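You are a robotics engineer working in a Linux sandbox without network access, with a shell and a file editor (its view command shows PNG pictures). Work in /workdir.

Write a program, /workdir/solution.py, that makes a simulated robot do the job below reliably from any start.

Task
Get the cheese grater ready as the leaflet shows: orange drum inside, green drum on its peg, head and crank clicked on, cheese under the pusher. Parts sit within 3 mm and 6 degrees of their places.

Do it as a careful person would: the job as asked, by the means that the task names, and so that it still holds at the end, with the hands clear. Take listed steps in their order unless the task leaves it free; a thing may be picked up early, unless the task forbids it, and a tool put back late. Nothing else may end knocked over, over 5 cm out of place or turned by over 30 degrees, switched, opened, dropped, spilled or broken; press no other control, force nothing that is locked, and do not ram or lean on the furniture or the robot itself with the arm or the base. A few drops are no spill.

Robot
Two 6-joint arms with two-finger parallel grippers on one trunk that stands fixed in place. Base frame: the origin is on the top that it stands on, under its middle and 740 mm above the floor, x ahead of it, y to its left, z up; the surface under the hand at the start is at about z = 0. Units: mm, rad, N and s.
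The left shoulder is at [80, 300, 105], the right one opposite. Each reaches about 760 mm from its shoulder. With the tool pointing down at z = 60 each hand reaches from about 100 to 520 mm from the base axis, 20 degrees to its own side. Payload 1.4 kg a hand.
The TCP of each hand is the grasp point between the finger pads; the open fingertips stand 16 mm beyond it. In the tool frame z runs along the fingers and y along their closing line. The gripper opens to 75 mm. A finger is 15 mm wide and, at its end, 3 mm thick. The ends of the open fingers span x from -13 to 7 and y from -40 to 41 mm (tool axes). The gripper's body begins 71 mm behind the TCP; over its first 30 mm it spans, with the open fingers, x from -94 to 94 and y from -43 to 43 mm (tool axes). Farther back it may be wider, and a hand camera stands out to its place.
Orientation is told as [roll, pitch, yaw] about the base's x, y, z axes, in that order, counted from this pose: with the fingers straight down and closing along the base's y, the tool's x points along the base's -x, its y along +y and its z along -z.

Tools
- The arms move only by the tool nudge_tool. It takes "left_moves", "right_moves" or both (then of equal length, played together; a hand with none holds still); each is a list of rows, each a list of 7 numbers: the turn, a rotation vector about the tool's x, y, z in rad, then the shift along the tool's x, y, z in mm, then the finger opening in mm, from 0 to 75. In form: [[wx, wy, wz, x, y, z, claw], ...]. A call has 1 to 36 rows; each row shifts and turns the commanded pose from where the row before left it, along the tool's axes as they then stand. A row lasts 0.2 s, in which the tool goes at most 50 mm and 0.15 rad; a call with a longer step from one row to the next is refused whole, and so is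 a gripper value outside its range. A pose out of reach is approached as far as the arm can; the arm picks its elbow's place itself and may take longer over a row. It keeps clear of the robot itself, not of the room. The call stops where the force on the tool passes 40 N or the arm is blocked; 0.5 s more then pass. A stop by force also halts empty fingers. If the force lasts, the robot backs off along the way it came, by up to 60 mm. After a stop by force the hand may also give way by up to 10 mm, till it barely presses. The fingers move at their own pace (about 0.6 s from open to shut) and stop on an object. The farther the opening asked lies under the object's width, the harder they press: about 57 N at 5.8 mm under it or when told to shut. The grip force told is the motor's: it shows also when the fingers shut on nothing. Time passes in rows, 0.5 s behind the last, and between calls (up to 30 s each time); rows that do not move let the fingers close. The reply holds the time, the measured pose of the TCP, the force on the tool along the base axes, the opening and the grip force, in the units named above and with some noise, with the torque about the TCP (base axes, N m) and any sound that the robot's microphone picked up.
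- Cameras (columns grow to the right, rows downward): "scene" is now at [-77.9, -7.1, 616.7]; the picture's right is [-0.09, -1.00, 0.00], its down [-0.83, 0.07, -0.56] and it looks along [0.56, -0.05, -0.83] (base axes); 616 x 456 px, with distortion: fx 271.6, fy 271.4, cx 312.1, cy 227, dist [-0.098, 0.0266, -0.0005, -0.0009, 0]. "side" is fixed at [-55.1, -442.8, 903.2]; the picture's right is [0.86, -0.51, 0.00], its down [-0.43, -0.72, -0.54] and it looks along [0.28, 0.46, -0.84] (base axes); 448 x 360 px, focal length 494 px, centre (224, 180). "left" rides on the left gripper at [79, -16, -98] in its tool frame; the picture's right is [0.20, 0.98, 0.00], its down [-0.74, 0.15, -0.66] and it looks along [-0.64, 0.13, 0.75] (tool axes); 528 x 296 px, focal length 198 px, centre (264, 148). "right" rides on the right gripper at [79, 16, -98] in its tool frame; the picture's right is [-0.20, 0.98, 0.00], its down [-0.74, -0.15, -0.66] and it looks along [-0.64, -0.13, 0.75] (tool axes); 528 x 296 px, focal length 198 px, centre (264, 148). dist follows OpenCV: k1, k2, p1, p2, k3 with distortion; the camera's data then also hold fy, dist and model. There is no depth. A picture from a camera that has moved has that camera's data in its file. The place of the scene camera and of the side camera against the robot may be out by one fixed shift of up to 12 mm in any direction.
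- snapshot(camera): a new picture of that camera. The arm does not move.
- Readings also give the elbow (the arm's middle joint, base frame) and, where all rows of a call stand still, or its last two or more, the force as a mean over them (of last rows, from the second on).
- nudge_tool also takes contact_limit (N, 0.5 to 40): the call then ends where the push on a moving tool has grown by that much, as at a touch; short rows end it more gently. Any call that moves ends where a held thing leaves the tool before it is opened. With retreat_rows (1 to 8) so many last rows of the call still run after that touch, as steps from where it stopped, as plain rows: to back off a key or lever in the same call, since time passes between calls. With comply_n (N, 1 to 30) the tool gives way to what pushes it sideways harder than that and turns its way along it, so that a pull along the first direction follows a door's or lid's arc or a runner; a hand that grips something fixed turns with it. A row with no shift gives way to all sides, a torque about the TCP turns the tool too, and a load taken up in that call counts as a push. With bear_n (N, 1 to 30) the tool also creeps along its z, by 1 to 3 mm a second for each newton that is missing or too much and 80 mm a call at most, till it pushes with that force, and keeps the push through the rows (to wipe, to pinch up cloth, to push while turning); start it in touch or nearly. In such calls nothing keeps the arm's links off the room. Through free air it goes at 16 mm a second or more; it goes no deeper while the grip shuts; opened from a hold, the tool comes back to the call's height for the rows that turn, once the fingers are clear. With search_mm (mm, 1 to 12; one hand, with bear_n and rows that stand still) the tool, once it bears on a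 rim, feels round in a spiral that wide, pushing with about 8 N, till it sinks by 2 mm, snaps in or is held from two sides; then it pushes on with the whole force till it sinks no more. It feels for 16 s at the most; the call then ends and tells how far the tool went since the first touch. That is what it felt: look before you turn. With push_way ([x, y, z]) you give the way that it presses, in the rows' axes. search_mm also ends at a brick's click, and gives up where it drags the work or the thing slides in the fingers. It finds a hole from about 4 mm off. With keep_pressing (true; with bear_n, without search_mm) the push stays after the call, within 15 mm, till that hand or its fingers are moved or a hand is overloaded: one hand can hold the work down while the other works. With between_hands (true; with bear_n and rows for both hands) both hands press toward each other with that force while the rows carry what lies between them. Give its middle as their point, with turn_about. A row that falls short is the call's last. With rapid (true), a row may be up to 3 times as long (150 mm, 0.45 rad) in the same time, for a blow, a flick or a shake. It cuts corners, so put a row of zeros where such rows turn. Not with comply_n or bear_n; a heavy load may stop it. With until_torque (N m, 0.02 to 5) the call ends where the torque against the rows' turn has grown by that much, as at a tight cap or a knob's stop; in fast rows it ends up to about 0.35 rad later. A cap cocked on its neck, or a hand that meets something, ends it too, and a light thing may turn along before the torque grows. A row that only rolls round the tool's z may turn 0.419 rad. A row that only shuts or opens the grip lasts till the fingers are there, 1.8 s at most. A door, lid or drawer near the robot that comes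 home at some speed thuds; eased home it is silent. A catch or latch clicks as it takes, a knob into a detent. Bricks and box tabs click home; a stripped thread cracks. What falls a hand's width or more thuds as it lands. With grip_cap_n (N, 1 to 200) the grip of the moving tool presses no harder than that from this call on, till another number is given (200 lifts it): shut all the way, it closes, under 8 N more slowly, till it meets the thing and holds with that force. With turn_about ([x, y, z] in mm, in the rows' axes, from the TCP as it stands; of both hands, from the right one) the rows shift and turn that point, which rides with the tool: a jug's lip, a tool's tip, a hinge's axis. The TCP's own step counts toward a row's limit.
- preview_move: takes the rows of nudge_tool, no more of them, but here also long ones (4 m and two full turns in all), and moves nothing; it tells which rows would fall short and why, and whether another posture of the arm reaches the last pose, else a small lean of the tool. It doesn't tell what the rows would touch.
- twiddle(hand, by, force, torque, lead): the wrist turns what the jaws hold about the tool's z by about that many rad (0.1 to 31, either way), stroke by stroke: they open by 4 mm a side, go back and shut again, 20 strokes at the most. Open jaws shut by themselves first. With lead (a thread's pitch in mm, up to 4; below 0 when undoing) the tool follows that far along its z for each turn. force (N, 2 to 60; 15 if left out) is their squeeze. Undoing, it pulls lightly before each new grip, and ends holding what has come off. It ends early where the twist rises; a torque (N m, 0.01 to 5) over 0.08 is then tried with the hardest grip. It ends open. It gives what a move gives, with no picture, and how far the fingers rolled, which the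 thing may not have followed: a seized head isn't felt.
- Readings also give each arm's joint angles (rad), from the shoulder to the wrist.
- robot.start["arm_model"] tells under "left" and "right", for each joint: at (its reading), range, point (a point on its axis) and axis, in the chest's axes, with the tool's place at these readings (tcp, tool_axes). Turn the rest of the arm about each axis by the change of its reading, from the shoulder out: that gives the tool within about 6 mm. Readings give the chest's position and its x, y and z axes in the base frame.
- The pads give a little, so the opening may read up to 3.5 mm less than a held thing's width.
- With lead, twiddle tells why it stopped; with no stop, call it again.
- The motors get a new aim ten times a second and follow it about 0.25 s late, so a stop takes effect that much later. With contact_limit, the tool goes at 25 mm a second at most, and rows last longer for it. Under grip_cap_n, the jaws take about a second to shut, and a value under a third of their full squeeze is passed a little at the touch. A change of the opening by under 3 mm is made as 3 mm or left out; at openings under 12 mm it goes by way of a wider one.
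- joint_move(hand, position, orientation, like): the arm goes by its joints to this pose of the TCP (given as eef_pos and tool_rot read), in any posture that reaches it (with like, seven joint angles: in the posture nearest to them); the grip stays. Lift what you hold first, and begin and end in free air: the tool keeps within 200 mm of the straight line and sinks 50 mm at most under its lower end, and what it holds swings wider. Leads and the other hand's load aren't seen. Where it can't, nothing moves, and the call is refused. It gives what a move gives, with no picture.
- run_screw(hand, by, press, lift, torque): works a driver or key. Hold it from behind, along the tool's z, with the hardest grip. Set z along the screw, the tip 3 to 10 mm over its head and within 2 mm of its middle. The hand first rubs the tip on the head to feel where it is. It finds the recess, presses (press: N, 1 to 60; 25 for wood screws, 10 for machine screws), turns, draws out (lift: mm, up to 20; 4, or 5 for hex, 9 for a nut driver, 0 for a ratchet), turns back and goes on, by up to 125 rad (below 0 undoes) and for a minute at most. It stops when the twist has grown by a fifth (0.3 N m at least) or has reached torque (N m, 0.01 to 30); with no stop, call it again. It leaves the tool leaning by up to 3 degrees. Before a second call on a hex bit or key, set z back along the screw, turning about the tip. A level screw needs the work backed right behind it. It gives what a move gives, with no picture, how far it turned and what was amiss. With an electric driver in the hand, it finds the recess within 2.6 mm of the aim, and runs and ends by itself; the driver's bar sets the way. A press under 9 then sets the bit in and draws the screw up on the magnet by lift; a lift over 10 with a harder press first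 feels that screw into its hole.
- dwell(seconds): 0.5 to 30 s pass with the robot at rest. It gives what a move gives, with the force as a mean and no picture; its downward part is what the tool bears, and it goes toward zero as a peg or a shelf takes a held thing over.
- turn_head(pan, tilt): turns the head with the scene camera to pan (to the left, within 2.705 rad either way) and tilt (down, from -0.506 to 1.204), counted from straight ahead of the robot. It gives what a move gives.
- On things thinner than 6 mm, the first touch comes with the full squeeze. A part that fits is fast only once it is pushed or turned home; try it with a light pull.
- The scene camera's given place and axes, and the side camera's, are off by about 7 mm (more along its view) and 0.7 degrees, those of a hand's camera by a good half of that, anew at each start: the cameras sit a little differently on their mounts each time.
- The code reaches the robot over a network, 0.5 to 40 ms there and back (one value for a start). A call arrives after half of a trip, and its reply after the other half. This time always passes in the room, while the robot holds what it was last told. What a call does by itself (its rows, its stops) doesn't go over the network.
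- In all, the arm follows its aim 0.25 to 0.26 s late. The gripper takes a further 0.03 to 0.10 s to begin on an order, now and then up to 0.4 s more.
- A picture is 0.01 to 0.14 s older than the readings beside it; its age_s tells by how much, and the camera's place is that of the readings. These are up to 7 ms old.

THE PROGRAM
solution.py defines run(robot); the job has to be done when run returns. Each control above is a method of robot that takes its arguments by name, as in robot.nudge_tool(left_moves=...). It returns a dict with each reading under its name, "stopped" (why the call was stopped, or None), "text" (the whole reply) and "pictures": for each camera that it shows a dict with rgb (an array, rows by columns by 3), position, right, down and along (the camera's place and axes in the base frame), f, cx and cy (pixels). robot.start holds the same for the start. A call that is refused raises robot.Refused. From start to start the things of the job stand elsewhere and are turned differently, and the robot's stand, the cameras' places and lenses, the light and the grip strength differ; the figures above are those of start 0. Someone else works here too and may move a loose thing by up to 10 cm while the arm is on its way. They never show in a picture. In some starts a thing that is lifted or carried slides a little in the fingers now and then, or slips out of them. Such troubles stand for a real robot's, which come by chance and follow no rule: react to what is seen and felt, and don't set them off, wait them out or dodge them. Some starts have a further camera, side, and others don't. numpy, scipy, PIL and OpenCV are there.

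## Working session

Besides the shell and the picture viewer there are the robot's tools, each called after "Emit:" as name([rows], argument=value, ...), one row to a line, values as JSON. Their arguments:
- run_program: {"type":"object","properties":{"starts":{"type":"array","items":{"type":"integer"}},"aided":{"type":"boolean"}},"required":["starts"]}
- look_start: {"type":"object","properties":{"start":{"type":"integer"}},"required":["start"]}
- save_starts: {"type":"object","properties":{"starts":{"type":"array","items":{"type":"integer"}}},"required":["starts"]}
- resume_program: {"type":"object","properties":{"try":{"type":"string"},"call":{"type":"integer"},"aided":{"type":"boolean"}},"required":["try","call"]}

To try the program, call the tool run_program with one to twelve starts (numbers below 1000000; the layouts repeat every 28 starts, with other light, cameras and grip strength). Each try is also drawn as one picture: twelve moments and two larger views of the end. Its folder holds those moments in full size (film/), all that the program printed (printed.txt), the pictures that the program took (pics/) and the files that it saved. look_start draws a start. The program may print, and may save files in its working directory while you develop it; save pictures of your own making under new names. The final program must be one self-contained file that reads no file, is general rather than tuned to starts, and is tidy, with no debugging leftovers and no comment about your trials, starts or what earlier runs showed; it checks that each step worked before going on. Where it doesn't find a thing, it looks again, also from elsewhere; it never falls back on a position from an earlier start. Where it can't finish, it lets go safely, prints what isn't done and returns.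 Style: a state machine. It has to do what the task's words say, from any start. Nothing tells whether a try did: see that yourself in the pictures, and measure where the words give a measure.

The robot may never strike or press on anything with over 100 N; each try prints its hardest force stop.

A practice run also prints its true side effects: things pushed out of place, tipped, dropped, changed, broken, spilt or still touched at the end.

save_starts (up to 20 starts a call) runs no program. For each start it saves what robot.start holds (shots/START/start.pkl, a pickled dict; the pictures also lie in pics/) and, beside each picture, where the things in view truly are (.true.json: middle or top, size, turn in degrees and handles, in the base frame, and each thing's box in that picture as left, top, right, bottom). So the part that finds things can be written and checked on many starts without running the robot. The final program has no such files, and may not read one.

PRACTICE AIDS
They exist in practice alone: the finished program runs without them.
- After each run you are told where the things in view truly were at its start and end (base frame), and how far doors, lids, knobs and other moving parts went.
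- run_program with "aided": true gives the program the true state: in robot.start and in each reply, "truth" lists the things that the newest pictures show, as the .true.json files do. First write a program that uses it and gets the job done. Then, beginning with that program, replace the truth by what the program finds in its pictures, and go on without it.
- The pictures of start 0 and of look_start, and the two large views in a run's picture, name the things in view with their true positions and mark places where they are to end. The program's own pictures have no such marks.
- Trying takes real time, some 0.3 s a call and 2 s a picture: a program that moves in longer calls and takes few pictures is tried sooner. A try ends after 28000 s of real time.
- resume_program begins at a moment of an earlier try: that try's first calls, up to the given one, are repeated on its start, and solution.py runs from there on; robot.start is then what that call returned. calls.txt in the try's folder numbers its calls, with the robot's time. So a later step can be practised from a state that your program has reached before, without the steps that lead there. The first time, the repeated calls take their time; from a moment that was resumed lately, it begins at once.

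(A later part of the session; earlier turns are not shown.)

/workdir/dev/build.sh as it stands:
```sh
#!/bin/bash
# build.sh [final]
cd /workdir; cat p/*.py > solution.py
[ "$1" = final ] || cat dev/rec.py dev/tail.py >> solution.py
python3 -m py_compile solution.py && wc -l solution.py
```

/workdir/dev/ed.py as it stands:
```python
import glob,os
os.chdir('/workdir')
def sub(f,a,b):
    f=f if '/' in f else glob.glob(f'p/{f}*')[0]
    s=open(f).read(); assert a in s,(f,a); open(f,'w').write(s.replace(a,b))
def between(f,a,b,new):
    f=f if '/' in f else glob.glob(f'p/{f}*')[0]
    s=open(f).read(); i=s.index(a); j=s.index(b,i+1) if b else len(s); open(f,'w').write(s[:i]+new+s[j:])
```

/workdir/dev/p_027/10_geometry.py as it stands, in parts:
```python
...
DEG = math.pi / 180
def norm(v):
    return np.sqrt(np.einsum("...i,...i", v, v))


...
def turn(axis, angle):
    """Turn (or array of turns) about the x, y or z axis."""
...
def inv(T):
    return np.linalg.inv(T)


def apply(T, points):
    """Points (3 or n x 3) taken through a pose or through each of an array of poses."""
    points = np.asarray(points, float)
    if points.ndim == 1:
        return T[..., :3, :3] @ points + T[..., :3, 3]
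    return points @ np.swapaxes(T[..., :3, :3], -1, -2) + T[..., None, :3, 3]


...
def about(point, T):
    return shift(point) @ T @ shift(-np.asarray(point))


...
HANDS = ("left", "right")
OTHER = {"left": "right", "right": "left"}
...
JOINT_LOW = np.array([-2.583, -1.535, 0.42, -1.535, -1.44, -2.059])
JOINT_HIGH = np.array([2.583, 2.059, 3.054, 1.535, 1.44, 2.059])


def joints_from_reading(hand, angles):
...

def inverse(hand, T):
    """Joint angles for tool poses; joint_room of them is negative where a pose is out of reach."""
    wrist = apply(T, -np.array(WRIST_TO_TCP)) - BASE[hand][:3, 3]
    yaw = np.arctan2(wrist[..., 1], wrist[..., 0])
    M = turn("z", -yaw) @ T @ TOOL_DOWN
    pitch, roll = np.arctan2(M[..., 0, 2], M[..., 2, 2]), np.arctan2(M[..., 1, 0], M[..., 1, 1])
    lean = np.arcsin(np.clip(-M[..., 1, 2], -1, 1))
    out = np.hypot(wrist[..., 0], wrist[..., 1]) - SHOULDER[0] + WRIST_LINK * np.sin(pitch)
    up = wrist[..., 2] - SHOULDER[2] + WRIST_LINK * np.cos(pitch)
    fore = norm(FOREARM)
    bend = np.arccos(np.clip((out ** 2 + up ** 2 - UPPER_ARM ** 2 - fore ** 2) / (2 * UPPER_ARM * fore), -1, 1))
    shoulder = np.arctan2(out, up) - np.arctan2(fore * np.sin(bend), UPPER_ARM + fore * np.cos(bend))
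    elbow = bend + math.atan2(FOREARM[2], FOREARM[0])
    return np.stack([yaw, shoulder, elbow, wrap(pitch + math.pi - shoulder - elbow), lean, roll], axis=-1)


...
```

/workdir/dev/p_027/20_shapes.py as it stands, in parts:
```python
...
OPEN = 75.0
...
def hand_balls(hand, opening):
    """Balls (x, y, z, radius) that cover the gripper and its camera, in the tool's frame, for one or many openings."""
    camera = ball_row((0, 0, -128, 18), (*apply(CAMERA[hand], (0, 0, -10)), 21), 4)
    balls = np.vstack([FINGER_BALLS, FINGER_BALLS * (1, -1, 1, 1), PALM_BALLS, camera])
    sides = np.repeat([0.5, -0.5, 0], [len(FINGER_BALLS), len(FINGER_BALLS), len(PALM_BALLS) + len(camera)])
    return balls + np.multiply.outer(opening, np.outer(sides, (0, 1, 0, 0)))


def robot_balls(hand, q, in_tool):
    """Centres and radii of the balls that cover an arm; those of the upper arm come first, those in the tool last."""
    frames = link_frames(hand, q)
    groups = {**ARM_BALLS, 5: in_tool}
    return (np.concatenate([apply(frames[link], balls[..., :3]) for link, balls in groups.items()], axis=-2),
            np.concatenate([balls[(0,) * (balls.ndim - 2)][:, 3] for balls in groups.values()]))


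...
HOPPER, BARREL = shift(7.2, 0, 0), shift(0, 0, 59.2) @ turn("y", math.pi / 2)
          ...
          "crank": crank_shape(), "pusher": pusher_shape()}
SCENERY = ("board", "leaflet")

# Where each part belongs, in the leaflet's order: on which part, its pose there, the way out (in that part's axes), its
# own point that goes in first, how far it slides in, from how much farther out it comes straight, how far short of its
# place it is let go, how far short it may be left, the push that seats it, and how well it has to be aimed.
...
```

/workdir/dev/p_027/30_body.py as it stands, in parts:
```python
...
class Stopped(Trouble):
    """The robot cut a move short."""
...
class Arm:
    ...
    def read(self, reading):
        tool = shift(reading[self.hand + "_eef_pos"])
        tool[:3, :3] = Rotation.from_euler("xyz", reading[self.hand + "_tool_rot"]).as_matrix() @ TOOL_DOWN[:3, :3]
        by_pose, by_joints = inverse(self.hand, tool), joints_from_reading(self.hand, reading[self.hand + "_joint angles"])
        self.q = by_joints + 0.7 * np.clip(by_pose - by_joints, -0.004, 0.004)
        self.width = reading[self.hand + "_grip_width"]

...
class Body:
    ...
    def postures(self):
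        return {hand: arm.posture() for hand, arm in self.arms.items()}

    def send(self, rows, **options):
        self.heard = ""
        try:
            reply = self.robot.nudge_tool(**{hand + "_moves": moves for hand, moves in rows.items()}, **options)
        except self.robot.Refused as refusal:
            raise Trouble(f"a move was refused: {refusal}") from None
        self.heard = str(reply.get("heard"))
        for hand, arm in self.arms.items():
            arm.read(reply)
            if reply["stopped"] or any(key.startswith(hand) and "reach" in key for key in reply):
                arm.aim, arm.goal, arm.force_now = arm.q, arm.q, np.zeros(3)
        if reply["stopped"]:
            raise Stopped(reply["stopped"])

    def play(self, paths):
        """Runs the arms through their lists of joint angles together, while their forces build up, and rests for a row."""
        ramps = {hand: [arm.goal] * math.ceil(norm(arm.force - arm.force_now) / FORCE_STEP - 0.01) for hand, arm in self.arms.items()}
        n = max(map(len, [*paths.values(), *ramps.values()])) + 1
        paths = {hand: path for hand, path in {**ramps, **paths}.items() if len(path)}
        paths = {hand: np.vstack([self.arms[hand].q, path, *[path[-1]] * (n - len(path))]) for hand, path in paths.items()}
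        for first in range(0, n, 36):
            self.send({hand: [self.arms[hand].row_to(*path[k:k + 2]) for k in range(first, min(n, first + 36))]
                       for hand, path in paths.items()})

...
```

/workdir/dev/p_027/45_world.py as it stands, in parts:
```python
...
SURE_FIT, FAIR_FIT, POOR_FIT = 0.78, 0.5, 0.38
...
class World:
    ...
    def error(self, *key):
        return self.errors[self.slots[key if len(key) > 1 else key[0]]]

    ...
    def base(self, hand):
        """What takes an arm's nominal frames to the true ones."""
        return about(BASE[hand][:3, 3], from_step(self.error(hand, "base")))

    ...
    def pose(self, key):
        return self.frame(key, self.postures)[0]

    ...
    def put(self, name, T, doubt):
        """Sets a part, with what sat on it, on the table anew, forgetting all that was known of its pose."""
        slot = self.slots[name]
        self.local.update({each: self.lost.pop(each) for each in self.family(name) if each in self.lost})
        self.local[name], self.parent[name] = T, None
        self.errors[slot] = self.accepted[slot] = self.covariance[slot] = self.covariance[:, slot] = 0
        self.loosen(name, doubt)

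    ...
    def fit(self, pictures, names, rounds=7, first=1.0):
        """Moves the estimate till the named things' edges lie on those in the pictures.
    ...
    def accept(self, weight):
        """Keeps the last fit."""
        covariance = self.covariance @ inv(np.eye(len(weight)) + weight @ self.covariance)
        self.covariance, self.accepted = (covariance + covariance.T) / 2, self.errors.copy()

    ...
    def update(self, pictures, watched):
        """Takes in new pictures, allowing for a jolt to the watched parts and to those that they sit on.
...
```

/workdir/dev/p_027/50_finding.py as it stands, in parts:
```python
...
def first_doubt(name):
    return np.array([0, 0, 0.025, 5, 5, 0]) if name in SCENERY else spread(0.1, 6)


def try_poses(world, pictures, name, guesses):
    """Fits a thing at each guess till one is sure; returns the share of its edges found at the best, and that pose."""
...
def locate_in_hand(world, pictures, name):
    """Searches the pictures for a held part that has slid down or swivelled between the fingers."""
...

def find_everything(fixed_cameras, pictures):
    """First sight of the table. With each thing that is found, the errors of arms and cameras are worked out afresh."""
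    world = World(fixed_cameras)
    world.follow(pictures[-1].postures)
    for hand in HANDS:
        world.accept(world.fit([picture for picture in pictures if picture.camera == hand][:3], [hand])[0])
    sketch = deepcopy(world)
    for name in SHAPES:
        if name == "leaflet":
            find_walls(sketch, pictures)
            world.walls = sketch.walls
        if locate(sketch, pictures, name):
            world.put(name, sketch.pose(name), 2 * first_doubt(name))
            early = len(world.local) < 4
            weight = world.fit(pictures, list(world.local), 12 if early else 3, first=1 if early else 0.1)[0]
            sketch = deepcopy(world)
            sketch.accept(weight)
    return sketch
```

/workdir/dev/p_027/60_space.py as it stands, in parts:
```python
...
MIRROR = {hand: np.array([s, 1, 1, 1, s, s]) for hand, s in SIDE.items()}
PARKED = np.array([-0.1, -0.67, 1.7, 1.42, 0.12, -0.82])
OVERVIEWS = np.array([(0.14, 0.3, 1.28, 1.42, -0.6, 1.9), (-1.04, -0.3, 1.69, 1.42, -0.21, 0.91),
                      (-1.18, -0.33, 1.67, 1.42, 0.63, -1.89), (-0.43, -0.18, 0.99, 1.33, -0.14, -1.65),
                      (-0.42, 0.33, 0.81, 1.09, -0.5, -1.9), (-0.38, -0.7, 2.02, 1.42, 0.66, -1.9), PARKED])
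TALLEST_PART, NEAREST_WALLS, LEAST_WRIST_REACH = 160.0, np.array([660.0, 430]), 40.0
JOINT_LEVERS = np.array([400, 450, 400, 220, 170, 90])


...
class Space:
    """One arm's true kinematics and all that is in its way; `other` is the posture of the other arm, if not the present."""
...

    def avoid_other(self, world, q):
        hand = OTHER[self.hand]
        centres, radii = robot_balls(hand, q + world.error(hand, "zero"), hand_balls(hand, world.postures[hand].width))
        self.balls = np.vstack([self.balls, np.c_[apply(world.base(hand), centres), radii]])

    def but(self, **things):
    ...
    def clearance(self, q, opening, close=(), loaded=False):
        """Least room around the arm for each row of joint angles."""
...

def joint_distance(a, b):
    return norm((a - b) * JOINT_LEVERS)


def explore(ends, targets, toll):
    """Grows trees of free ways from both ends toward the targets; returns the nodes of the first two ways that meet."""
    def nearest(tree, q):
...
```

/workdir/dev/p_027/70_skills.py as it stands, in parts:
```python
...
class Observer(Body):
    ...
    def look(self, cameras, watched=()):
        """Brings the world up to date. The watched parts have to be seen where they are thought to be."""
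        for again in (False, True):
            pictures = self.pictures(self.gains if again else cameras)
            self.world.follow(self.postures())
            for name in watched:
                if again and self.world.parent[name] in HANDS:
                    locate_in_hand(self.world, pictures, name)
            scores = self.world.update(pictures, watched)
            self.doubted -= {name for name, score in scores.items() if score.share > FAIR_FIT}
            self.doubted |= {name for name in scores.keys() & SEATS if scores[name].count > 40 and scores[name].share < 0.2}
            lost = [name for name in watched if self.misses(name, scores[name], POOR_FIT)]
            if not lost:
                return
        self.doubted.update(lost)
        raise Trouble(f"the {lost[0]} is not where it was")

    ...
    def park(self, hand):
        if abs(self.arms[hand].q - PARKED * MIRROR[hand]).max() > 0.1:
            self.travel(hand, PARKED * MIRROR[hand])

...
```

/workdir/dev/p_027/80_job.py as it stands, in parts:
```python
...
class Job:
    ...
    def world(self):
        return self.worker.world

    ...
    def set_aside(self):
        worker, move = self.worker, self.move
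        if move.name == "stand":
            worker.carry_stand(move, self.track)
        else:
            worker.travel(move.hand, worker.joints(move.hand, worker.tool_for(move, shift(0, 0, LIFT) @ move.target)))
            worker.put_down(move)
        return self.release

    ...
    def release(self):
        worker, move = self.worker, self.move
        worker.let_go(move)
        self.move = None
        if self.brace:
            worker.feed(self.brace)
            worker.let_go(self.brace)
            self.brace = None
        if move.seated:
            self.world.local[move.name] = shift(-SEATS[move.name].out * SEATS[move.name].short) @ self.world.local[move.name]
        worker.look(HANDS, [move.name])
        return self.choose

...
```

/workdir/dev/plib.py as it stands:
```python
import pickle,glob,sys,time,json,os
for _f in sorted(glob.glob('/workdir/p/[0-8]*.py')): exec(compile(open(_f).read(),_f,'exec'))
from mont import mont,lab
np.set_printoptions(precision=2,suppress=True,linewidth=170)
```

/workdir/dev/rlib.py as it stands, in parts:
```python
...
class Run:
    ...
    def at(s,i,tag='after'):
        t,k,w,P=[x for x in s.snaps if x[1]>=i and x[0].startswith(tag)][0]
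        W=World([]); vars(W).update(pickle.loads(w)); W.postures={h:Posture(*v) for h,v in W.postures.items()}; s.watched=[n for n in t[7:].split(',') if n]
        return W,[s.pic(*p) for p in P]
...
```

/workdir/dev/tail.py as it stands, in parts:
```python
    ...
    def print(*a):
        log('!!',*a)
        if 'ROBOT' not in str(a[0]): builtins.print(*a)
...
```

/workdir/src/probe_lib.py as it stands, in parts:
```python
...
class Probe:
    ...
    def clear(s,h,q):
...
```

```bash
cd /workdir/dev && cat > e5.py <<'EOF'
from ed import *
between('30','''        self.heard = str(reply.get("heard"))''','''    def play(self''','''        self.heard, stop = str(reply.get("heard")), reply["stopped"]
        for hand, arm in self.arms.items():
            arm.read(reply)
            if reply["stopped"] or any(key.startswith(hand) and "reach" in key for key in reply):
                if not stop and joint_distance(arm.q, arm.goal) > 20:
                    stop = f"the {hand} arm fell short"
                arm.aim, arm.goal, arm.force_now = arm.q, arm.q, np.zeros(3)
        if stop:
            raise Stopped(stop)

''')
sub('60','''JOINT_LEVERS = np.array([400, 450, 400, 220, 170, 90])
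''','')
sub('60','''def joint_distance(a, b):
    return norm((a - b) * JOINT_LEVERS)


''','')
sub('10','''JOINT_HIGH = np.array([2.583, 2.059, 3.054, 1.535, 1.44, 2.059])
''','''JOINT_HIGH = np.array([2.583, 2.059, 3.054, 1.535, 1.44, 2.059])
JOINT_LEVERS = np.array([400, 450, 400, 220, 170, 90])
''')
sub('10','''def inverse(hand, T):''','''def joint_distance(a, b):
    """About how far the arm's parts travel between two postures."""
    return norm((a - b) * JOINT_LEVERS)


def inverse(hand, T):''')
sub('60','''    def avoid_other(self, world, q):
        hand = OTHER[self.hand]
        centres, radii = robot_balls(hand, q + world.error(hand, "zero"), hand_balls(hand, world.postures[hand].width))
        self.balls = np.vstack([self.balls, np.c_[apply(world.base(hand), centres), radii]])
''','''    def avoid_other(self, world, q):
        hand = OTHER[self.hand]
        centres, radii = robot_balls(hand, q + world.error(hand, "zero"), hand_balls(hand, world.postures[hand].width))
        self.balls = np.vstack([self.balls, np.c_[apply(world.base(hand), centres), radii + PARKING_ROOM * is_parked(hand, q)]])
''')
sub('60','''TALLEST_PART, NEAREST_WALLS, LEAST_WRIST_REACH = 160.0, np.array([660.0, 430]), 40.0
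''','''TALLEST_PART, NEAREST_WALLS, LEAST_WRIST_REACH, PARKING_ROOM = 160.0, np.array([660.0, 430]), 40.0, 25.0


def is_parked(hand, q):
    return abs(q - PARKED * MIRROR[hand]).max() < 0.1
''')
sub('70','''        if abs(self.arms[hand].q - PARKED * MIRROR[hand]).max() > 0.1:''','''        if not is_parked(hand, self.arms[hand].q):''')
sub('80','''        worker, move = self.worker, self.move
        if move.name == "stand":''','''        worker, move = self.worker, self.move
        worker.park(OTHER[move.hand])
        if move.name == "stand":''')
sub('80','''        worker.look(HANDS, [move.name])
        return self.choose''','''        if move.target is not move.source:
            self.shunned[move.name].clear()
        worker.look(HANDS, [move.name])
        return self.choose''')
sub('50','''def find_everything(''','''def tell_from_lookalike(world, pictures, name):
    """Turns a part into its look-alike pose if that fits the pictures clearly better."""
    T = world.pose(name)
    (share, _), (better, turned) = (try_poses(deepcopy(world), pictures, name, [guess]) for guess in (T, T @ LOOKALIKES[name]))
    if better > max(share, FAIR_FIT) + 0.08:
        world.put(name, turned, first_doubt(name))
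        world.accept(world.fit(pictures, [name], first=0.3)[0])


def find_everything(''')
sub('20','''SCENERY = ("board", "leaflet")
''','''SCENERY = ("board", "leaflet")
# Turns after which a part looks the same from afar, but not from close by.
LOOKALIKES = {"pusher": turn("z", 90 * DEG)}
''')
sub('70','''                    locate_in_hand(self.world, pictures, name)
''','''                    locate_in_hand(self.world, pictures, name)
                elif name in LOOKALIKES and not self.world.parent[name]:
                    tell_from_lookalike(self.world, pictures, name)
''')
EOF
python3 e5.py; export OMP_NUM_THREADS=1; cat > t2.py <<'EOF'
from rlib import *
from multiprocessing import Pool
def one(d):
    run,start=d.split('/')[-1].split('_start'); r=Run(run,start); out=f'{run}_{start}: '
    W,P=r.at(0,'after'); T=W.pose('head')
    a=[try_poses(deepcopy(W),P,'head',[g])[0] for g in (T,T@turn('z',180*DEG),T@about((7.2,0,0),turn('z',180*DEG)))]
    return out+f'{T[2,2]:.0f} {np.round(a,2)}'
print(*Pool(2).map(one,sorted(glob.glob('/workdir/runs/02[67]_*'))))
r=Run(27,12); W,P=r.at(538,'before'); tell_from_lookalike(W,P,'pusher'); print(W.update(P,['pusher'])['pusher'],W.pose('pusher'))
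W2,P=r.at(577,'before'); print(W.update(P,['pusher'])['pusher'])
for h in HANDS: print(Space(W2,h).clearance(OVERVIEWS*MIRROR[h],OPEN))
EOF
python3 t2.py; cat fake.out | cut -c1-150
```

```text
026_1: 1 [0.88 0.59 0.71] 026_12: 1 [0.85 0.53 0.66] 026_16: 1 [0.88 0.53 0.7 ] 026_19: -0 [0.84 0.59 0.7 ] 026_21: 1 [0.88 0.57 0.68] 026_22: 1 [0.83 0.6  0.68] 026_23: 1 [0.84 0.53 0.67] 026_24: 1 [0.85 0.56 0.67] 026_25: 1 [0.88 0.56 0.75] 026_26: -0 [0.8  0.55 0.68] 026_27: 1 [0.85 0.49 0.69] 026_3: 1 [0.87 0.53 0.67] 027_12: 1 [0.86 0.53 0.66] 027_22: 1 [0.83 0.58 0.68] 027_28: 1 [0.86 0.56 0.69] 027_30: 1 [0.88 0.52 0.7 ] 027_32: 1 [0.86 0.53 0.71] 027_33: 1 [0.82 0.52 0.64] 027_35: 1 [0.85 0.52 0.67] 027_36: 0 [0.83 0.57 0.56] 027_38: 1 [0.85 0.56 0.69] 027_41: 1 [0.88 0.55 0.69] 027_51: 1 [0.81 0.55 0.67] 027_55: 1 [0.89 0.5  0.71]
Score(count=np.float64(97.0), share=np.float64(0.9215686274509803)) [[  0.96   0.02   0.28 395.73]
 [ -0.28   0.07   0.96 460.68]
 [ -0.    -1.     0.07  20.  ]
 [  0.     0.     0.     1.  ]]
Score(count=np.float64(210.0), share=np.float64(0.768847199373467))
[37.94 36.48 38.4  40.52 51.73 38.58 36.42]
[38.34 36.7  38.19 40.69 52.12 38.37 36.45]
0 20s [195, 1795] sta~R4 cupR0 greR0 heaL1 oraL4 cra~R9 craR7 cheL2 pus~L4 pusL0 The grater is ready.
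1 31s [222, 2102] gre~R0 che~R2 sta~R3 cupL0 greR0 heaR2 ora~L9 ora~R6 oraL1 craR4 cheR2 pusL1 The grater is ready.
2 30s [234, 2320] hea~R1 cup~L0 sta~R2 cupL0 greR0 heaR1 ora~R6 oraL1 craR3 cheR2 pus~R9 pusL3 The grater is ready.
3 28s [220, 2188] hea~R0 cup~L0 sta~R0 cupL0 greR0 heaR1 ora~R6 oraL3 craR3 cheR2 pusR1 The grater is ready.
4 31s [214, 2109] hea~R0 cup~L0 sta~R2 cupL0 greR0 heaR1 ora~R7 oraL3 craR4 cheR2 pusL0 The grater is ready.
5 41s [217, 2148] hea~R0 sta~R1 cupL0 greR0 heaR1 ora~R9 ora~L5 oraL1 cra~R9 craR7 cheR2 pusL1 The grater is ready.
6 24s [198, 2028] hea~R1 cup~L0 sta~R2 cupL0 greR0 heaR1 oraL5 craR3 cheR2 pusL0 The grater is ready.
7 33s [236, 2276] cup~R0 pus~L1 sta~R3 cupR0 greR0 hea~R5 heaL1 ora~R8 oraL3 cra~R9 craR7 cheL4 pusL0 The grater is ready.
8 37s [225, 2238] cup~R0 pus~R0 sta~R1 cupR0 greR0 hea~L8 heaR2 ora~R5 oraL2 craR4 cheR2 pusR0 The grater is ready.
9 21s [187, 1833] sta~R4 cupL0 greR0 heaL1 oraL2 craR4 cheR2 pus~L14 pusL2 The grater is ready.
10 35s [208, 2028] sta~R2 cupL0 greR0 hea~L5 heaL1 ora~L7 oraL2 cra~R9 craR7 cheR2 pusL1 The grater is ready.
11 126s [215, 2151] hea~R0 cup~L0 sta~R3 cupL0 greR0 heaR1 ora~R10 oraL4 craR4 cheR2 pusL0 The grater is ready.
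12 302s [231, 2078] hea~L0 cup~L0 sta~R2 cupL0 greR0 heaL1 ora~L8 ora~L5 oraL1 craR5 cheR2 pus~L5 pusL1 The grater is ready.
13 303s [214, 2126] hea~R1 cup~R0 sta~R1 cupR0 greR0 heaR1 ora~R8 oraL3 craR4 cheR2 pusL1 The grater is ready.
14 121s [197, 1899] hea~R0 sta~R2 cupL0 greR0 heaR1 oraL1 cra~R8 craR6 cheR2 pusL1 The grater is ready.
15 84s [204, 1978] gre~R0 sta~R1 cupL0 greR0 heaR4 ora~R6 oraL3 craR2 cheL2 pusL1 The grater is ready.
16 61s [188, 1902] cup~R0 sta~R3 cupR0 greR0 heaL2 oraL4 craR5 cheR2 pusL2 The grater is ready.
17 58s [198, 1967] cupL0 greR0 heaR1 ora~R10 ora~R6 oraL1 craR6 cheR3 pus~L6 pusL2 The grater is ready.
18 64s [212, 2064] cup~R0 sta~R1 cupR0 greR0 hea~R5 heaL1 ora~L9 oraL2 craR4 cheR2 pusL0 The grater is ready.
19 121s [235, 2299] cup~R0 sta~R1 cupR0 greR0 hea~L14 hea~L5 heaL1 ora~R7 oraL2 cra~R9 craR7 cheR2 pusL0 The grater is ready.
20 73s [185, 1822] sta~R1 cupL0 greR0 heaL6 ora~L6 oraL3 craR3 cheR2 pusL0 The grater is ready.
21 89s [201, 1957] sta~R2 cupL0 greR0 hea~L5 heaL1 ora~L7 oraL2 craR4 cheR2 pusL1 The grater is ready.
22 84s [198, 1862] sta~L2 cupL0 greR0 heaL1 ora~L5 oraL1 craR8 cheR2 pus~L4 pusR0 The grater is ready.
23 102s [214, 2076] hea~R1 cup~R0 sta~R3 cupR0 greR0 heaR1 ora~R5 oraL2 craR5 cheR2 pusL3 The grater is ready.
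24 133s [224, 2263] hea~R0 cup~R0 sta~R2 cupR0 greR0 heaR1 ora~R5 oraL1 cra~R9 craR7 cheR2 pusL1 The grater is ready.
25 73s [209, 1963] sta~R2 cupL0 greR0 hea~L5 heaL1 oraL1 cra~R8 craR7 cheR2 pus~L4 pusL0 The grater is ready.
26 86s [225, 2158] cup~L0 sta~R1 cupL0 greR0 hea~L14 heaL4 ora~R5 oraL2 craR3 cheR2 pus~L4 pusL1 The grater is ready.
27 85s [252, 2403] ora~R1 cup~L0 sta~R3 cupL0 greR0 hea~L4 heaR1 ora~R6 oraL2 cra~R9 craR7 cheR2 pus~L8 pusL1 The grater is ready.
```

```bash
cd /workdir/dev && python3 - <<'EOF'
from ed import *
sub('20','''{"pusher": turn("z", 90 * DEG)}''','''{"pusher": turn("z", 90 * DEG), "head": HOPPER @ turn("z", math.pi) @ inv(HOPPER)}''')
EOF
export OMP_NUM_THREADS=1; cat > t2.py <<'EOF'
from rlib import *
from multiprocessing import Pool
def one(d):
    run,start=d.split('/')[-1].split('_start'); r=Run(run,start); out=[]
    for n in LOOKALIKES:
      for t,i,_,_ in r.snaps:
        if t=='before '+n:
            W,P=r.at(i,'before'); T=W.pose(n)
            if W.parent[n]: continue
            t0=time.time(); a,b=(try_poses(deepcopy(W),P,n,[g])[0] for g in (T,T@LOOKALIKES[n])); out.append((round(b-max(a,.5),2),round(a,2),n,run,start,i,round(time.time()-t0,2)))
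    return out
R=sum(Pool(2).map(one,sorted(glob.glob('/workdir/runs/02[567]_*'))),[])
print(len(R)); 
for r in sorted(R)[::-1][:8]: print(*r)
EOF
python3 t2.py; python3 fake.py 2 5 12 17 | cut -c1-170; cd ..; bash dev/build.sh; cp -r p dev/p_028
```

```text
390
0.34 0.52 pusher 027 12 581 0.05
0.33 0.5 pusher 027 12 538 0.05
0.27 0.59 pusher 027 12 583 0.05
0.26 0.53 pusher 027 12 540 0.05
0.26 0.49 pusher 027 12 665 0.05
0.19 0.39 pusher 027 12 663 0.04
0.17 0.63 pusher 027 12 579 0.04
0.13 0.6 pusher 027 12 622 0.05
2 40s [242, 2349] hea~R1 cup~L0 sta~R2 cupL0 greR0 heaR1 ora~R6 oraL2 craR3 cheR2 pus~R10 pus~R4 pusR0 The grater is ready.
5 43s [217, 2146] hea~R0 sta~R1 cupL0 greR0 heaR1 ora~R9 ora~L5 oraL1 cra~R9 craR7 cheR2 pusL1 The grater is ready.
12 37s [231, 2078] hea~L0 cup~L0 sta~R2 cupL0 greR0 heaL1 ora~L8 ora~L5 oraL1 craR5 cheR2 pus~L5 pusL1 The grater is ready.
17 28s [198, 1967] cupL0 greR0 heaR1 ora~R10 ora~R6 oraL1 craR6 cheR3 pus~L6 pusL2 The grater is ready.
2244 solution.py
```

```bash
cd /workdir/dev && export OMP_NUM_THREADS=1; sed -i 's/for r in sorted(R)\[::-1\]\[:8\]/for r in [r for r in sorted(R)[::-1] if r[2:5]!=("pusher","027","12")][:4]/' t2.py; python3 t2.py
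```

```text
390
0.1 0.64 head 027 35 262 0.06
0.1 0.62 head 027 35 260 0.07
0.09 0.61 head 026 22 137 0.06
0.06 0.68 head 027 35 281 0.06
```

Emit:
run_program(starts=[30,40,29,31,34,37,39,42,43,45,47,48], aided=true)

```text
start 30: the program ran to its end; ended at 1266 s after 712 calls; force stops 0; side effects: none; picture: runs/028_start30/film.png
truly, at the start (base frame, mm): grater stand middle [264.0, -143.0, 66.0], turned 115.0 degrees; catch cup middle [398.0, 42.0, 41.0], turned -93.0 degrees; coarse drum middle [209.0, 187.0, 73.0], turned 77.0 degrees; fine drum middle [404.0, -335.0, 73.0], turned 35.0 degrees; cheddar cube middle [335.0, -485.0, 30.0], turned 85.0 degrees; food pusher middle [135.0, 46.0, 21.0], turned -83.0 degrees; grater head middle [294.0, 78.0, 83.0], turned -58.0 degrees; grater crank middle [239.0, -331.0, 35.0], turned 90.0 degrees; short beech board middle [319.0, -145.0, 6.0], turned -93.0 degrees; cheese grater leaflet middle [596.0, -154.0, 133.0], turned -90.0 degrees
truly, at the end (base frame, mm): grater stand middle [313.0, 2.0, 66.0], turned -103.0 degrees; catch cup middle [289.0, 56.0, 59.0], turned -128.0 degrees; coarse drum middle [271.0, -23.0, 155.0], turned -13.0 degrees; fine drum middle [357.0, -43.0, 91.0], turned 86.0 degrees; food pusher middle [271.0, -30.0, 250.0], turned 76.0 degrees; grater head middle [271.0, -22.0, 168.0], turned -103.0 degrees; grater crank middle [256.0, -90.0, 124.0], turned -31.0 degrees; short beech board middle [319.0, -145.0, 6.0], turned -93.0 degrees
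fit: stopped in row 12 (left hand): the held thing left the tool; the commanded pose is now the measured one
take: stopped in row 8 (left hand): the held thing left the tool; the commanded pose is now the measured one
take: the pusher has moved
take: the pusher has moved
The grater is ready.
calls 713 clock 1266 cpu 156

start 40: the program ran to its end; ended at 978 s after 581 calls; force stops 0; side effects: none; picture: runs/028_start40/film.png
truly, at the start (base frame, mm): grater stand middle [191.0, -60.0, 63.0], turned 173.0 degrees; catch cup middle [418.0, 66.0, 41.0], turned -24.0 degrees; coarse drum middle [222.0, 372.0, 73.0], turned 162.0 degrees; fine drum middle [442.0, -139.0, 73.0], turned -10.0 degrees; cheddar cube middle [406.0, -269.0, 30.0], turned -151.0 degrees; food pusher middle [410.0, 485.0, 21.0], turned 163.0 degrees; grater head middle [302.0, 115.0, 83.0], turned 5.0 degrees; grater crank middle [243.0, -220.0, 35.0], turned -178.0 degrees; short beech board middle [335.0, 75.0, 6.0], turned -90.0 degrees; cheese grater leaflet middle [595.0, 34.0, 133.0], turned -89.0 degrees; green napkin middle [424.0, -660.0, 17.0], its own corners [[508.0, -719.0, 3.0], [439.0, -671.0, 1.0], [324.0, -587.0, 1.0], [425.0, -709.0, 40.0]], 19% lying open; red napkin middle [179.0, -669.0, 19.0], its own corners [[229.0, -734.0, 1.0], [243.0, -616.0, 2.0], [156.0, -545.0, 1.0], [120.0, -793.0, 1.0]], 32% lying open
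truly, at the end (base frame, mm): grater stand middle [318.0, -25.0, 66.0], turned -102.0 degrees; catch cup middle [294.0, 28.0, 59.0], turned -54.0 degrees; coarse drum middle [277.0, -51.0, 155.0], turned -13.0 degrees; fine drum middle [362.0, -70.0, 91.0], turned 5.0 degrees; cheddar cube middle [278.0, -58.0, 200.0], turned -102.0 degrees; food pusher middle [278.0, -57.0, 250.0], turned 76.0 degrees; grater head middle [277.0, -50.0, 168.0], turned -103.0 degrees; grater crank middle [261.0, -119.0, 124.0], turned 168.0 degrees; short beech board middle [335.0, 75.0, 6.0], turned -90.0 degrees; red napkin middle [179.0, -669.0, 19.0], its own corners [[229.0, -734.0, 1.0], [243.0, -616.0, 2.0], [156.0, -545.0, 1.0], [120.0, -793.0, 1.0]], 32% lying open
take: stopped in row 7 (left hand): the held thing left the tool; the commanded pose is now the measured one
take: the fingers missed the cheese
The grater is ready.
calls 582 clock 978 cpu 123

start 29: the program ran to its end; ended at 882 s after 544 calls; force stops 0; side effects: none; picture: runs/028_start29/film.png
truly, at the start (base frame, mm): grater stand middle [220.0, 24.0, 64.0], turned 105.0 degrees; catch cup middle [401.0, 155.0, 41.0], turned 55.0 degrees; coarse drum middle [196.0, 387.0, 73.0], turned -73.0 degrees; fine drum middle [417.0, 39.0, 73.0], turned 0.0 degrees; cheddar cube middle [175.0, -226.0, 24.0], turned -67.0 degrees; food pusher middle [390.0, 395.0, 44.0], turned -21.0 degrees; grater head middle [224.0, 229.0, 83.0], turned -47.0 degrees; grater crank middle [453.0, -266.0, 35.0], turned 79.0 degrees; short beech board middle [326.0, 48.0, 6.0], turned -88.0 degrees; cheese grater leaflet middle [615.0, 40.0, 133.0], turned -89.0 degrees; green napkin middle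 [423.0, -660.0, 17.0], its own corners [[508.0, -719.0, 3.0], [439.0, -671.0, 1.0], [324.0, -587.0, 1.0], [425.0, -709.0, 40.0]], 19% lying open; red napkin middle [179.0, -669.0, 19.0], its own corners [[229.0, -734.0, 1.0], [243.0, -616.0, 2.0], [156.0, -545.0, 1.0], [120.0, -793.0, 1.0]], 32% lying open
truly, at the end (base frame, mm): grater stand middle [317.0, -53.0, 66.0], turned -103.0 degrees; catch cup middle [293.0, 1.0, 59.0], turned 13.0 degrees; coarse drum middle [275.0, -78.0, 155.0], turned 168.0 degrees; fine drum middle [360.0, -99.0, 91.0], turned -23.0 degrees; cheddar cube middle [274.0, -83.0, 200.0], turned -12.0 degrees; food pusher middle [275.0, -85.0, 250.0], turned -103.0 degrees; grater head middle [275.0, -77.0, 168.0], turned -103.0 degrees; grater crank middle [260.0, -146.0, 124.0], turned -5.0 degrees; short beech board middle [326.0, 48.0, 6.0], turned -88.0 degrees; red napkin middle [179.0, -669.0, 19.0], its own corners [[229.0, -734.0, 1.0], [243.0, -616.0, 2.0], [156.0, -545.0, 1.0], [120.0, -793.0, 1.0]], 32% lying open
take: the cup is not where it was
The grater is ready.
calls 545 clock 882 cpu 120

start 31: the program ran to its end; ended at 748 s after 473 calls; force stops 0; side effects: none; picture: runs/028_start31/film.png
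truly, at the start (base frame, mm): grater stand middle [213.0, -110.0, 64.0], turned 13.0 degrees; catch cup middle [390.0, 63.0, 41.0], turned -91.0 degrees; coarse drum middle [221.0, 231.0, 73.0], turned 161.0 degrees; fine drum middle [353.0, -297.0, 73.0], turned 94.0 degrees; cheddar cube middle [217.0, -353.0, 30.0], turned -90.0 degrees; food pusher middle [428.0, 158.0, 44.0], turned 177.0 degrees; grater head middle [234.0, 84.0, 83.0], turned -14.0 degrees; grater crank middle [239.0, -458.0, 35.0], turned 0.0 degrees; short beech board middle [316.0, -125.0, 6.0], turned -91.0 degrees; cheese grater leaflet middle [593.0, -135.0, 133.0], turned -93.0 degrees
truly, at the end (base frame, mm): grater stand middle [325.0, -4.0, 66.0], turned -103.0 degrees; catch cup middle [301.0, 50.0, 59.0], turned -122.0 degrees; coarse drum middle [283.0, -29.0, 155.0], turned -13.0 degrees; fine drum middle [369.0, -50.0, 91.0], turned 124.0 degrees; cheddar cube middle [282.0, -36.0, 200.0], turned -21.0 degrees; food pusher middle [283.0, -36.0, 250.0], turned 77.0 degrees; grater head middle [283.0, -28.0, 168.0], turned -103.0 degrees; grater crank middle [267.0, -96.0, 123.0], turned 155.0 degrees; short beech board middle [316.0, -125.0, 6.0], turned -91.0 degrees
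The grater is ready.
calls 474 clock 748 cpu 110

start 34: the program ran to its end; ended at 857 s after 538 calls; force stops 0; side effects: none; picture: runs/028_start34/film.png
truly, at the start (base frame, mm): grater stand middle [206.0, -90.0, 64.0], turned 96.0 degrees; catch cup middle [410.0, -7.0, 41.0], turned -157.0 degrees; coarse drum middle [107.0, 161.0, 27.0], turned -104.0 degrees; fine drum middle [360.0, -187.0, 73.0], turned -90.0 degrees; cheddar cube middle [340.0, -359.0, 30.0], turned -12.0 degrees; food pusher middle [438.0, 323.0, 44.0], turned 123.0 degrees; grater head middle [288.0, 119.0, 83.0], turned 150.0 degrees; grater crank middle [269.0, -330.0, 35.0], turned -61.0 degrees; cheese grater leaflet middle [606.0, -120.0, 133.0], turned -88.0 degrees; short beech board middle [335.0, -25.0, 6.0], turned -90.0 degrees
truly, at the end (base frame, mm): grater stand middle [318.0, 4.0, 66.0], turned -103.0 degrees; catch cup middle [295.0, 58.0, 59.0], turned -180.0 degrees; coarse drum middle [276.0, -21.0, 155.0], turned -99.0 degrees; fine drum middle [362.0, -41.0, 91.0], turned -76.0 degrees; cheddar cube middle [273.0, -28.0, 200.0], turned -12.0 degrees; food pusher middle [274.0, -28.0, 250.0], turned 78.0 degrees; grater head middle [276.0, -21.0, 168.0], turned -102.0 degrees; grater crank middle [263.0, -89.0, 123.0], turned -3.0 degrees; short beech board middle [335.0, -25.0, 6.0], turned -90.0 degrees
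take: the cup is not where it was
The grater is ready.
calls 539 clock 857 cpu 127

start 37: the program ran to its end; ended at 1039 s after 591 calls; force stops 0; side effects: none; picture: runs/028_start37/film.png
truly, at the start (base frame, mm): grater stand middle [204.0, -89.0, 64.0], turned -4.0 degrees; catch cup middle [401.0, 147.0, 41.0], turned -90.0 degrees; coarse drum middle [324.0, 402.0, 28.0], turned 171.0 degrees; fine drum middle [373.0, -205.0, 73.0], turned -26.0 degrees; cheddar cube middle [413.0, -322.0, 30.0], turned 63.0 degrees; food pusher middle [145.0, 270.0, 21.0], turned -153.0 degrees; grater head middle [271.0, 154.0, 83.0], turned -90.0 degrees; grater crank middle [257.0, -363.0, 35.0], turned -118.0 degrees; short beech board middle [331.0, -43.0, 6.0], turned -90.0 degrees; cheese grater leaflet middle [589.0, 21.0, 133.0], turned -92.0 degrees
truly, at the end (base frame, mm): grater stand middle [315.0, -30.0, 66.0], turned -104.0 degrees; catch cup middle [292.0, 24.0, 59.0], turned -155.0 degrees; coarse drum middle [273.0, -55.0, 155.0], turned -13.0 degrees; fine drum middle [357.0, -76.0, 91.0], turned -11.0 degrees; food pusher middle [273.0, -61.0, 250.0], turned 77.0 degrees; grater head middle [273.0, -54.0, 168.0], turned -103.0 degrees; grater crank middle [258.0, -122.0, 124.0], turned 170.0 degrees; short beech board middle [331.0, -43.0, 6.0], turned -90.0 degrees
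take: the cheese is not where it was
take: the left arm fell short
set_aside: the left arm fell short
recover: the left arm fell short
take: the left arm fell short
The grater is ready.
calls 592 clock 1039 cpu 119

start 39: the program ran to its end; ended at 826 s after 506 calls; force stops 0; side effects: none; picture: runs/028_start39/film.png
truly, at the start (base frame, mm): grater stand middle [310.0, -123.0, 66.0], turned 89.0 degrees; catch cup middle [405.0, 65.0, 41.0], turned -90.0 degrees; coarse drum middle [240.0, 204.0, 73.0], turned 173.0 degrees; fine drum middle [354.0, -281.0, 73.0], turned -146.0 degrees; cheddar cube middle [315.0, -369.0, 30.0], turned 116.0 degrees; food pusher middle [392.0, 208.0, 44.0], turned 170.0 degrees; grater head middle [253.0, 51.0, 83.0], turned -123.0 degrees; grater crank middle [310.0, -473.0, 35.0], turned 30.0 degrees; short beech board middle [335.0, -125.0, 6.0], turned -90.0 degrees; cheese grater leaflet middle [611.0, -77.0, 133.0], turned -88.0 degrees
truly, at the end (base frame, mm): grater stand middle [324.0, -26.0, 66.0], turned -103.0 degrees; catch cup middle [301.0, 30.0, 59.0], turned -74.0 degrees; coarse drum middle [282.0, -52.0, 155.0], turned -13.0 degrees; fine drum middle [368.0, -72.0, 91.0], turned -116.0 degrees; cheddar cube middle [280.0, -56.0, 200.0], turned -174.0 degrees; food pusher middle [279.0, -58.0, 250.0], turned 78.0 degrees; grater head middle [282.0, -51.0, 168.0], turned -102.0 degrees; grater crank middle [267.0, -119.0, 123.0], turned 132.0 degrees; short beech board middle [335.0, -125.0, 6.0], turned -90.0 degrees
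take: the cup is not where it was
The grater is ready.
calls 507 clock 826 cpu 116

start 42: the program ran to its end; ended at 665 s after 413 calls; force stops 0; side effects: none; picture: runs/028_start42/film.png
truly, at the start (base frame, mm): grater stand middle [302.0, 14.0, 66.0], turned -3.0 degrees; catch cup middle [405.0, 165.0, 41.0], turned -90.0 degrees; coarse drum middle [560.0, 329.0, 28.0], turned -78.0 degrees; fine drum middle [443.0, -192.0, 73.0], turned 115.0 degrees; cheddar cube middle [225.0, -279.0, 30.0], turned 126.0 degrees; food pusher middle [288.0, 301.0, 44.0], turned 47.0 degrees; grater head middle [275.0, 172.0, 83.0], turned -90.0 degrees; grater crank middle [274.0, -186.0, 35.0], turned -115.0 degrees; short beech board middle [335.0, -25.0, 6.0], turned -90.0 degrees; cheese grater leaflet middle [619.0, -20.0, 133.0], turned -91.0 degrees
truly, at the end (base frame, mm): grater stand middle [325.0, -24.0, 66.0], turned -103.0 degrees; catch cup middle [303.0, 31.0, 59.0], turned -153.0 degrees; coarse drum middle [283.0, -49.0, 155.0], turned 168.0 degrees; fine drum middle [368.0, -70.0, 91.0], turned 130.0 degrees; cheddar cube middle [281.0, -53.0, 200.0], turned 168.0 degrees; food pusher middle [282.0, -56.0, 250.0], turned -101.0 degrees; grater head middle [283.0, -49.0, 168.0], turned -102.0 degrees; grater crank middle [269.0, -117.0, 124.0], turned 1.0 degrees; short beech board middle [335.0, -25.0, 6.0], turned -90.0 degrees
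The grater is ready.
calls 414 clock 665 cpu 88

start 43: the program ran to its end; ended at 1095 s after 685 calls; force stops 0; side effects: none; picture: runs/028_start43/film.png
truly, at the start (base frame, mm): grater stand middle [197.0, 2.0, 63.0], turned -5.0 degrees; catch cup middle [375.0, 184.0, 41.0], turned -97.0 degrees; coarse drum middle [325.0, 300.0, 73.0], turned 155.0 degrees; fine drum middle [441.0, -74.0, 73.0], turned 24.0 degrees; cheddar cube middle [206.0, -170.0, 30.0], turned 160.0 degrees; food pusher middle [427.0, 268.0, 44.0], turned -177.0 degrees; grater head middle [213.0, 218.0, 83.0], turned -167.0 degrees; grater crank middle [424.0, -364.0, 35.0], turned 56.0 degrees; short beech board middle [340.0, -21.0, 6.0], turned -91.0 degrees; cheese grater leaflet middle [613.0, -65.0, 133.0], turned -88.0 degrees
truly, at the end (base frame, mm): grater stand middle [320.0, 0.0, 66.0], turned -102.0 degrees; catch cup middle [297.0, 55.0, 59.0], turned -148.0 degrees; coarse drum middle [279.0, -26.0, 156.0], turned -53.0 degrees; fine drum middle [365.0, -45.0, 91.0], turned 36.0 degrees; cheddar cube middle [279.0, -33.0, 200.0], turned -22.0 degrees; food pusher middle [280.0, -35.0, 250.0], turned 78.0 degrees; grater head middle [279.0, -25.0, 168.0], turned -102.0 degrees; grater crank middle [265.0, -94.0, 123.0], turned 111.0 degrees; short beech board middle [340.0, -21.0, 6.0], turned -91.0 degrees
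take: stopped in row 8 (left hand): the held thing left the tool; the commanded pose is now the measured one
The grater is ready.
calls 686 clock 1095 cpu 143

start 45: the program ran to its end; ended at 732 s after 456 calls; force stops 0; side effects: none; picture: runs/028_start45/film.png
truly, at the start (base frame, mm): grater stand middle [315.0, -25.0, 66.0], turned -90.0 degrees; catch cup middle [399.0, 151.0, 41.0], turned -45.0 degrees; coarse drum middle [228.0, 295.0, 73.0], turned 103.0 degrees; fine drum middle [396.0, -187.0, 73.0], turned 6.0 degrees; cheddar cube middle [434.0, -300.0, 30.0], turned 165.0 degrees; food pusher middle [139.0, 144.0, 24.0], turned 42.0 degrees; grater head middle [275.0, 172.0, 83.0], turned -90.0 degrees; grater crank middle [252.0, -297.0, 35.0], turned 12.0 degrees; cheese grater leaflet middle [612.0, 99.0, 133.0], turned -89.0 degrees; short beech board middle [335.0, -25.0, 6.0], turned -90.0 degrees
truly, at the end (base frame, mm): grater stand middle [316.0, -25.0, 66.0], turned -90.0 degrees; catch cup middle [282.0, 24.0, 59.0], turned -110.0 degrees; coarse drum middle [281.0, -60.0, 156.0], turned 0.0 degrees; fine drum middle [370.0, -60.0, 91.0], turned 35.0 degrees; cheddar cube middle [281.0, -68.0, 200.0], turned 90.0 degrees; food pusher middle [282.0, -69.0, 250.0], turned 90.0 degrees; grater head middle [281.0, -59.0, 168.0], turned -90.0 degrees; grater crank middle [286.0, -129.0, 123.0], turned 10.0 degrees; short beech board middle [336.0, -25.0, 6.0], turned -90.0 degrees
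take: the cheese is not where it was
The grater is ready.
calls 457 clock 732 cpu 90

start 47: the program ran to its end; ended at 732 s after 468 calls; force stops 0; side effects: none; picture: runs/028_start47/film.png
truly, at the start (base frame, mm): grater stand middle [310.0, -205.0, 66.0], turned -104.0 degrees; catch cup middle [405.0, 15.0, 41.0], turned -90.0 degrees; coarse drum middle [299.0, 164.0, 73.0], turned 100.0 degrees; fine drum middle [369.0, -395.0, 73.0], turned -62.0 degrees; cheddar cube middle [214.0, -421.0, 30.0], turned 42.0 degrees; food pusher middle [396.0, 141.0, 44.0], turned -130.0 degrees; grater head middle [211.0, 302.0, 43.0], turned -7.0 degrees; grater crank middle [469.0, -443.0, 35.0], turned 118.0 degrees; short beech board middle [335.0, -175.0, 6.0], turned -90.0 degrees; red napkin middle [179.0, -919.0, 19.0], its own corners [[229.0, -984.0, 1.0], [243.0, -866.0, 2.0], [156.0, -795.0, 1.0], [120.0, -1043.0, 1.0]], 32% lying open
truly, at the end (base frame, mm): grater stand middle [314.0, -27.0, 66.0], turned -103.0 degrees; catch cup middle [290.0, 27.0, 59.0], turned -118.0 degrees; coarse drum middle [272.0, -53.0, 155.0], turned -15.0 degrees; fine drum middle [357.0, -73.0, 91.0], turned -3.0 degrees; cheddar cube middle [271.0, -57.0, 200.0], turned -10.0 degrees; food pusher middle [269.0, -58.0, 250.0], turned -103.0 degrees; grater head middle [272.0, -51.0, 168.0], turned -103.0 degrees; grater crank middle [257.0, -120.0, 123.0], turned 26.0 degrees; short beech board middle [335.0, -175.0, 6.0], turned -90.0 degrees
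The grater is ready.
calls 469 clock 732 cpu 107

start 48: the program ran to its end; ended at 724 s after 475 calls; force stops 0; side effects: none; picture: runs/028_start48/film.png
truly, at the start (base frame, mm): grater stand middle [217.0, -74.0, 64.0], turned -99.0 degrees; catch cup middle [398.0, 181.0, 41.0], turned 78.0 degrees; coarse drum middle [369.0, 339.0, 73.0], turned -149.0 degrees; fine drum middle [407.0, -177.0, 73.0], turned 161.0 degrees; cheddar cube middle [176.0, -233.0, 25.0], turned -44.0 degrees; food pusher middle [446.0, 322.0, 44.0], turned 98.0 degrees; grater head middle [102.0, 128.0, 34.0], turned 87.0 degrees; grater crank middle [262.0, -365.0, 35.0], turned 50.0 degrees; short beech board middle [330.0, -18.0, 6.0], turned -89.0 degrees; cheese grater leaflet middle [616.0, -29.0, 133.0], turned -92.0 degrees; long beech board middle [305.0, -25.0, -154.0], turned -90.0 degrees
truly, at the end (base frame, mm): grater stand middle [310.0, -27.0, 66.0], turned -103.0 degrees; catch cup middle [287.0, 28.0, 59.0], turned 43.0 degrees; coarse drum middle [268.0, -53.0, 155.0], turned 166.0 degrees; fine drum middle [355.0, -72.0, 91.0], turned 175.0 degrees; cheddar cube middle [268.0, -59.0, 200.0], turned -19.0 degrees; food pusher middle [268.0, -58.0, 250.0], turned 76.0 degrees; grater head middle [268.0, -51.0, 168.0], turned -104.0 degrees; grater crank middle [251.0, -119.0, 124.0], turned 163.0 degrees; short beech board middle [331.0, -18.0, 6.0], turned -89.0 degrees
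The grater is ready.
calls 476 clock 724 cpu 98
```

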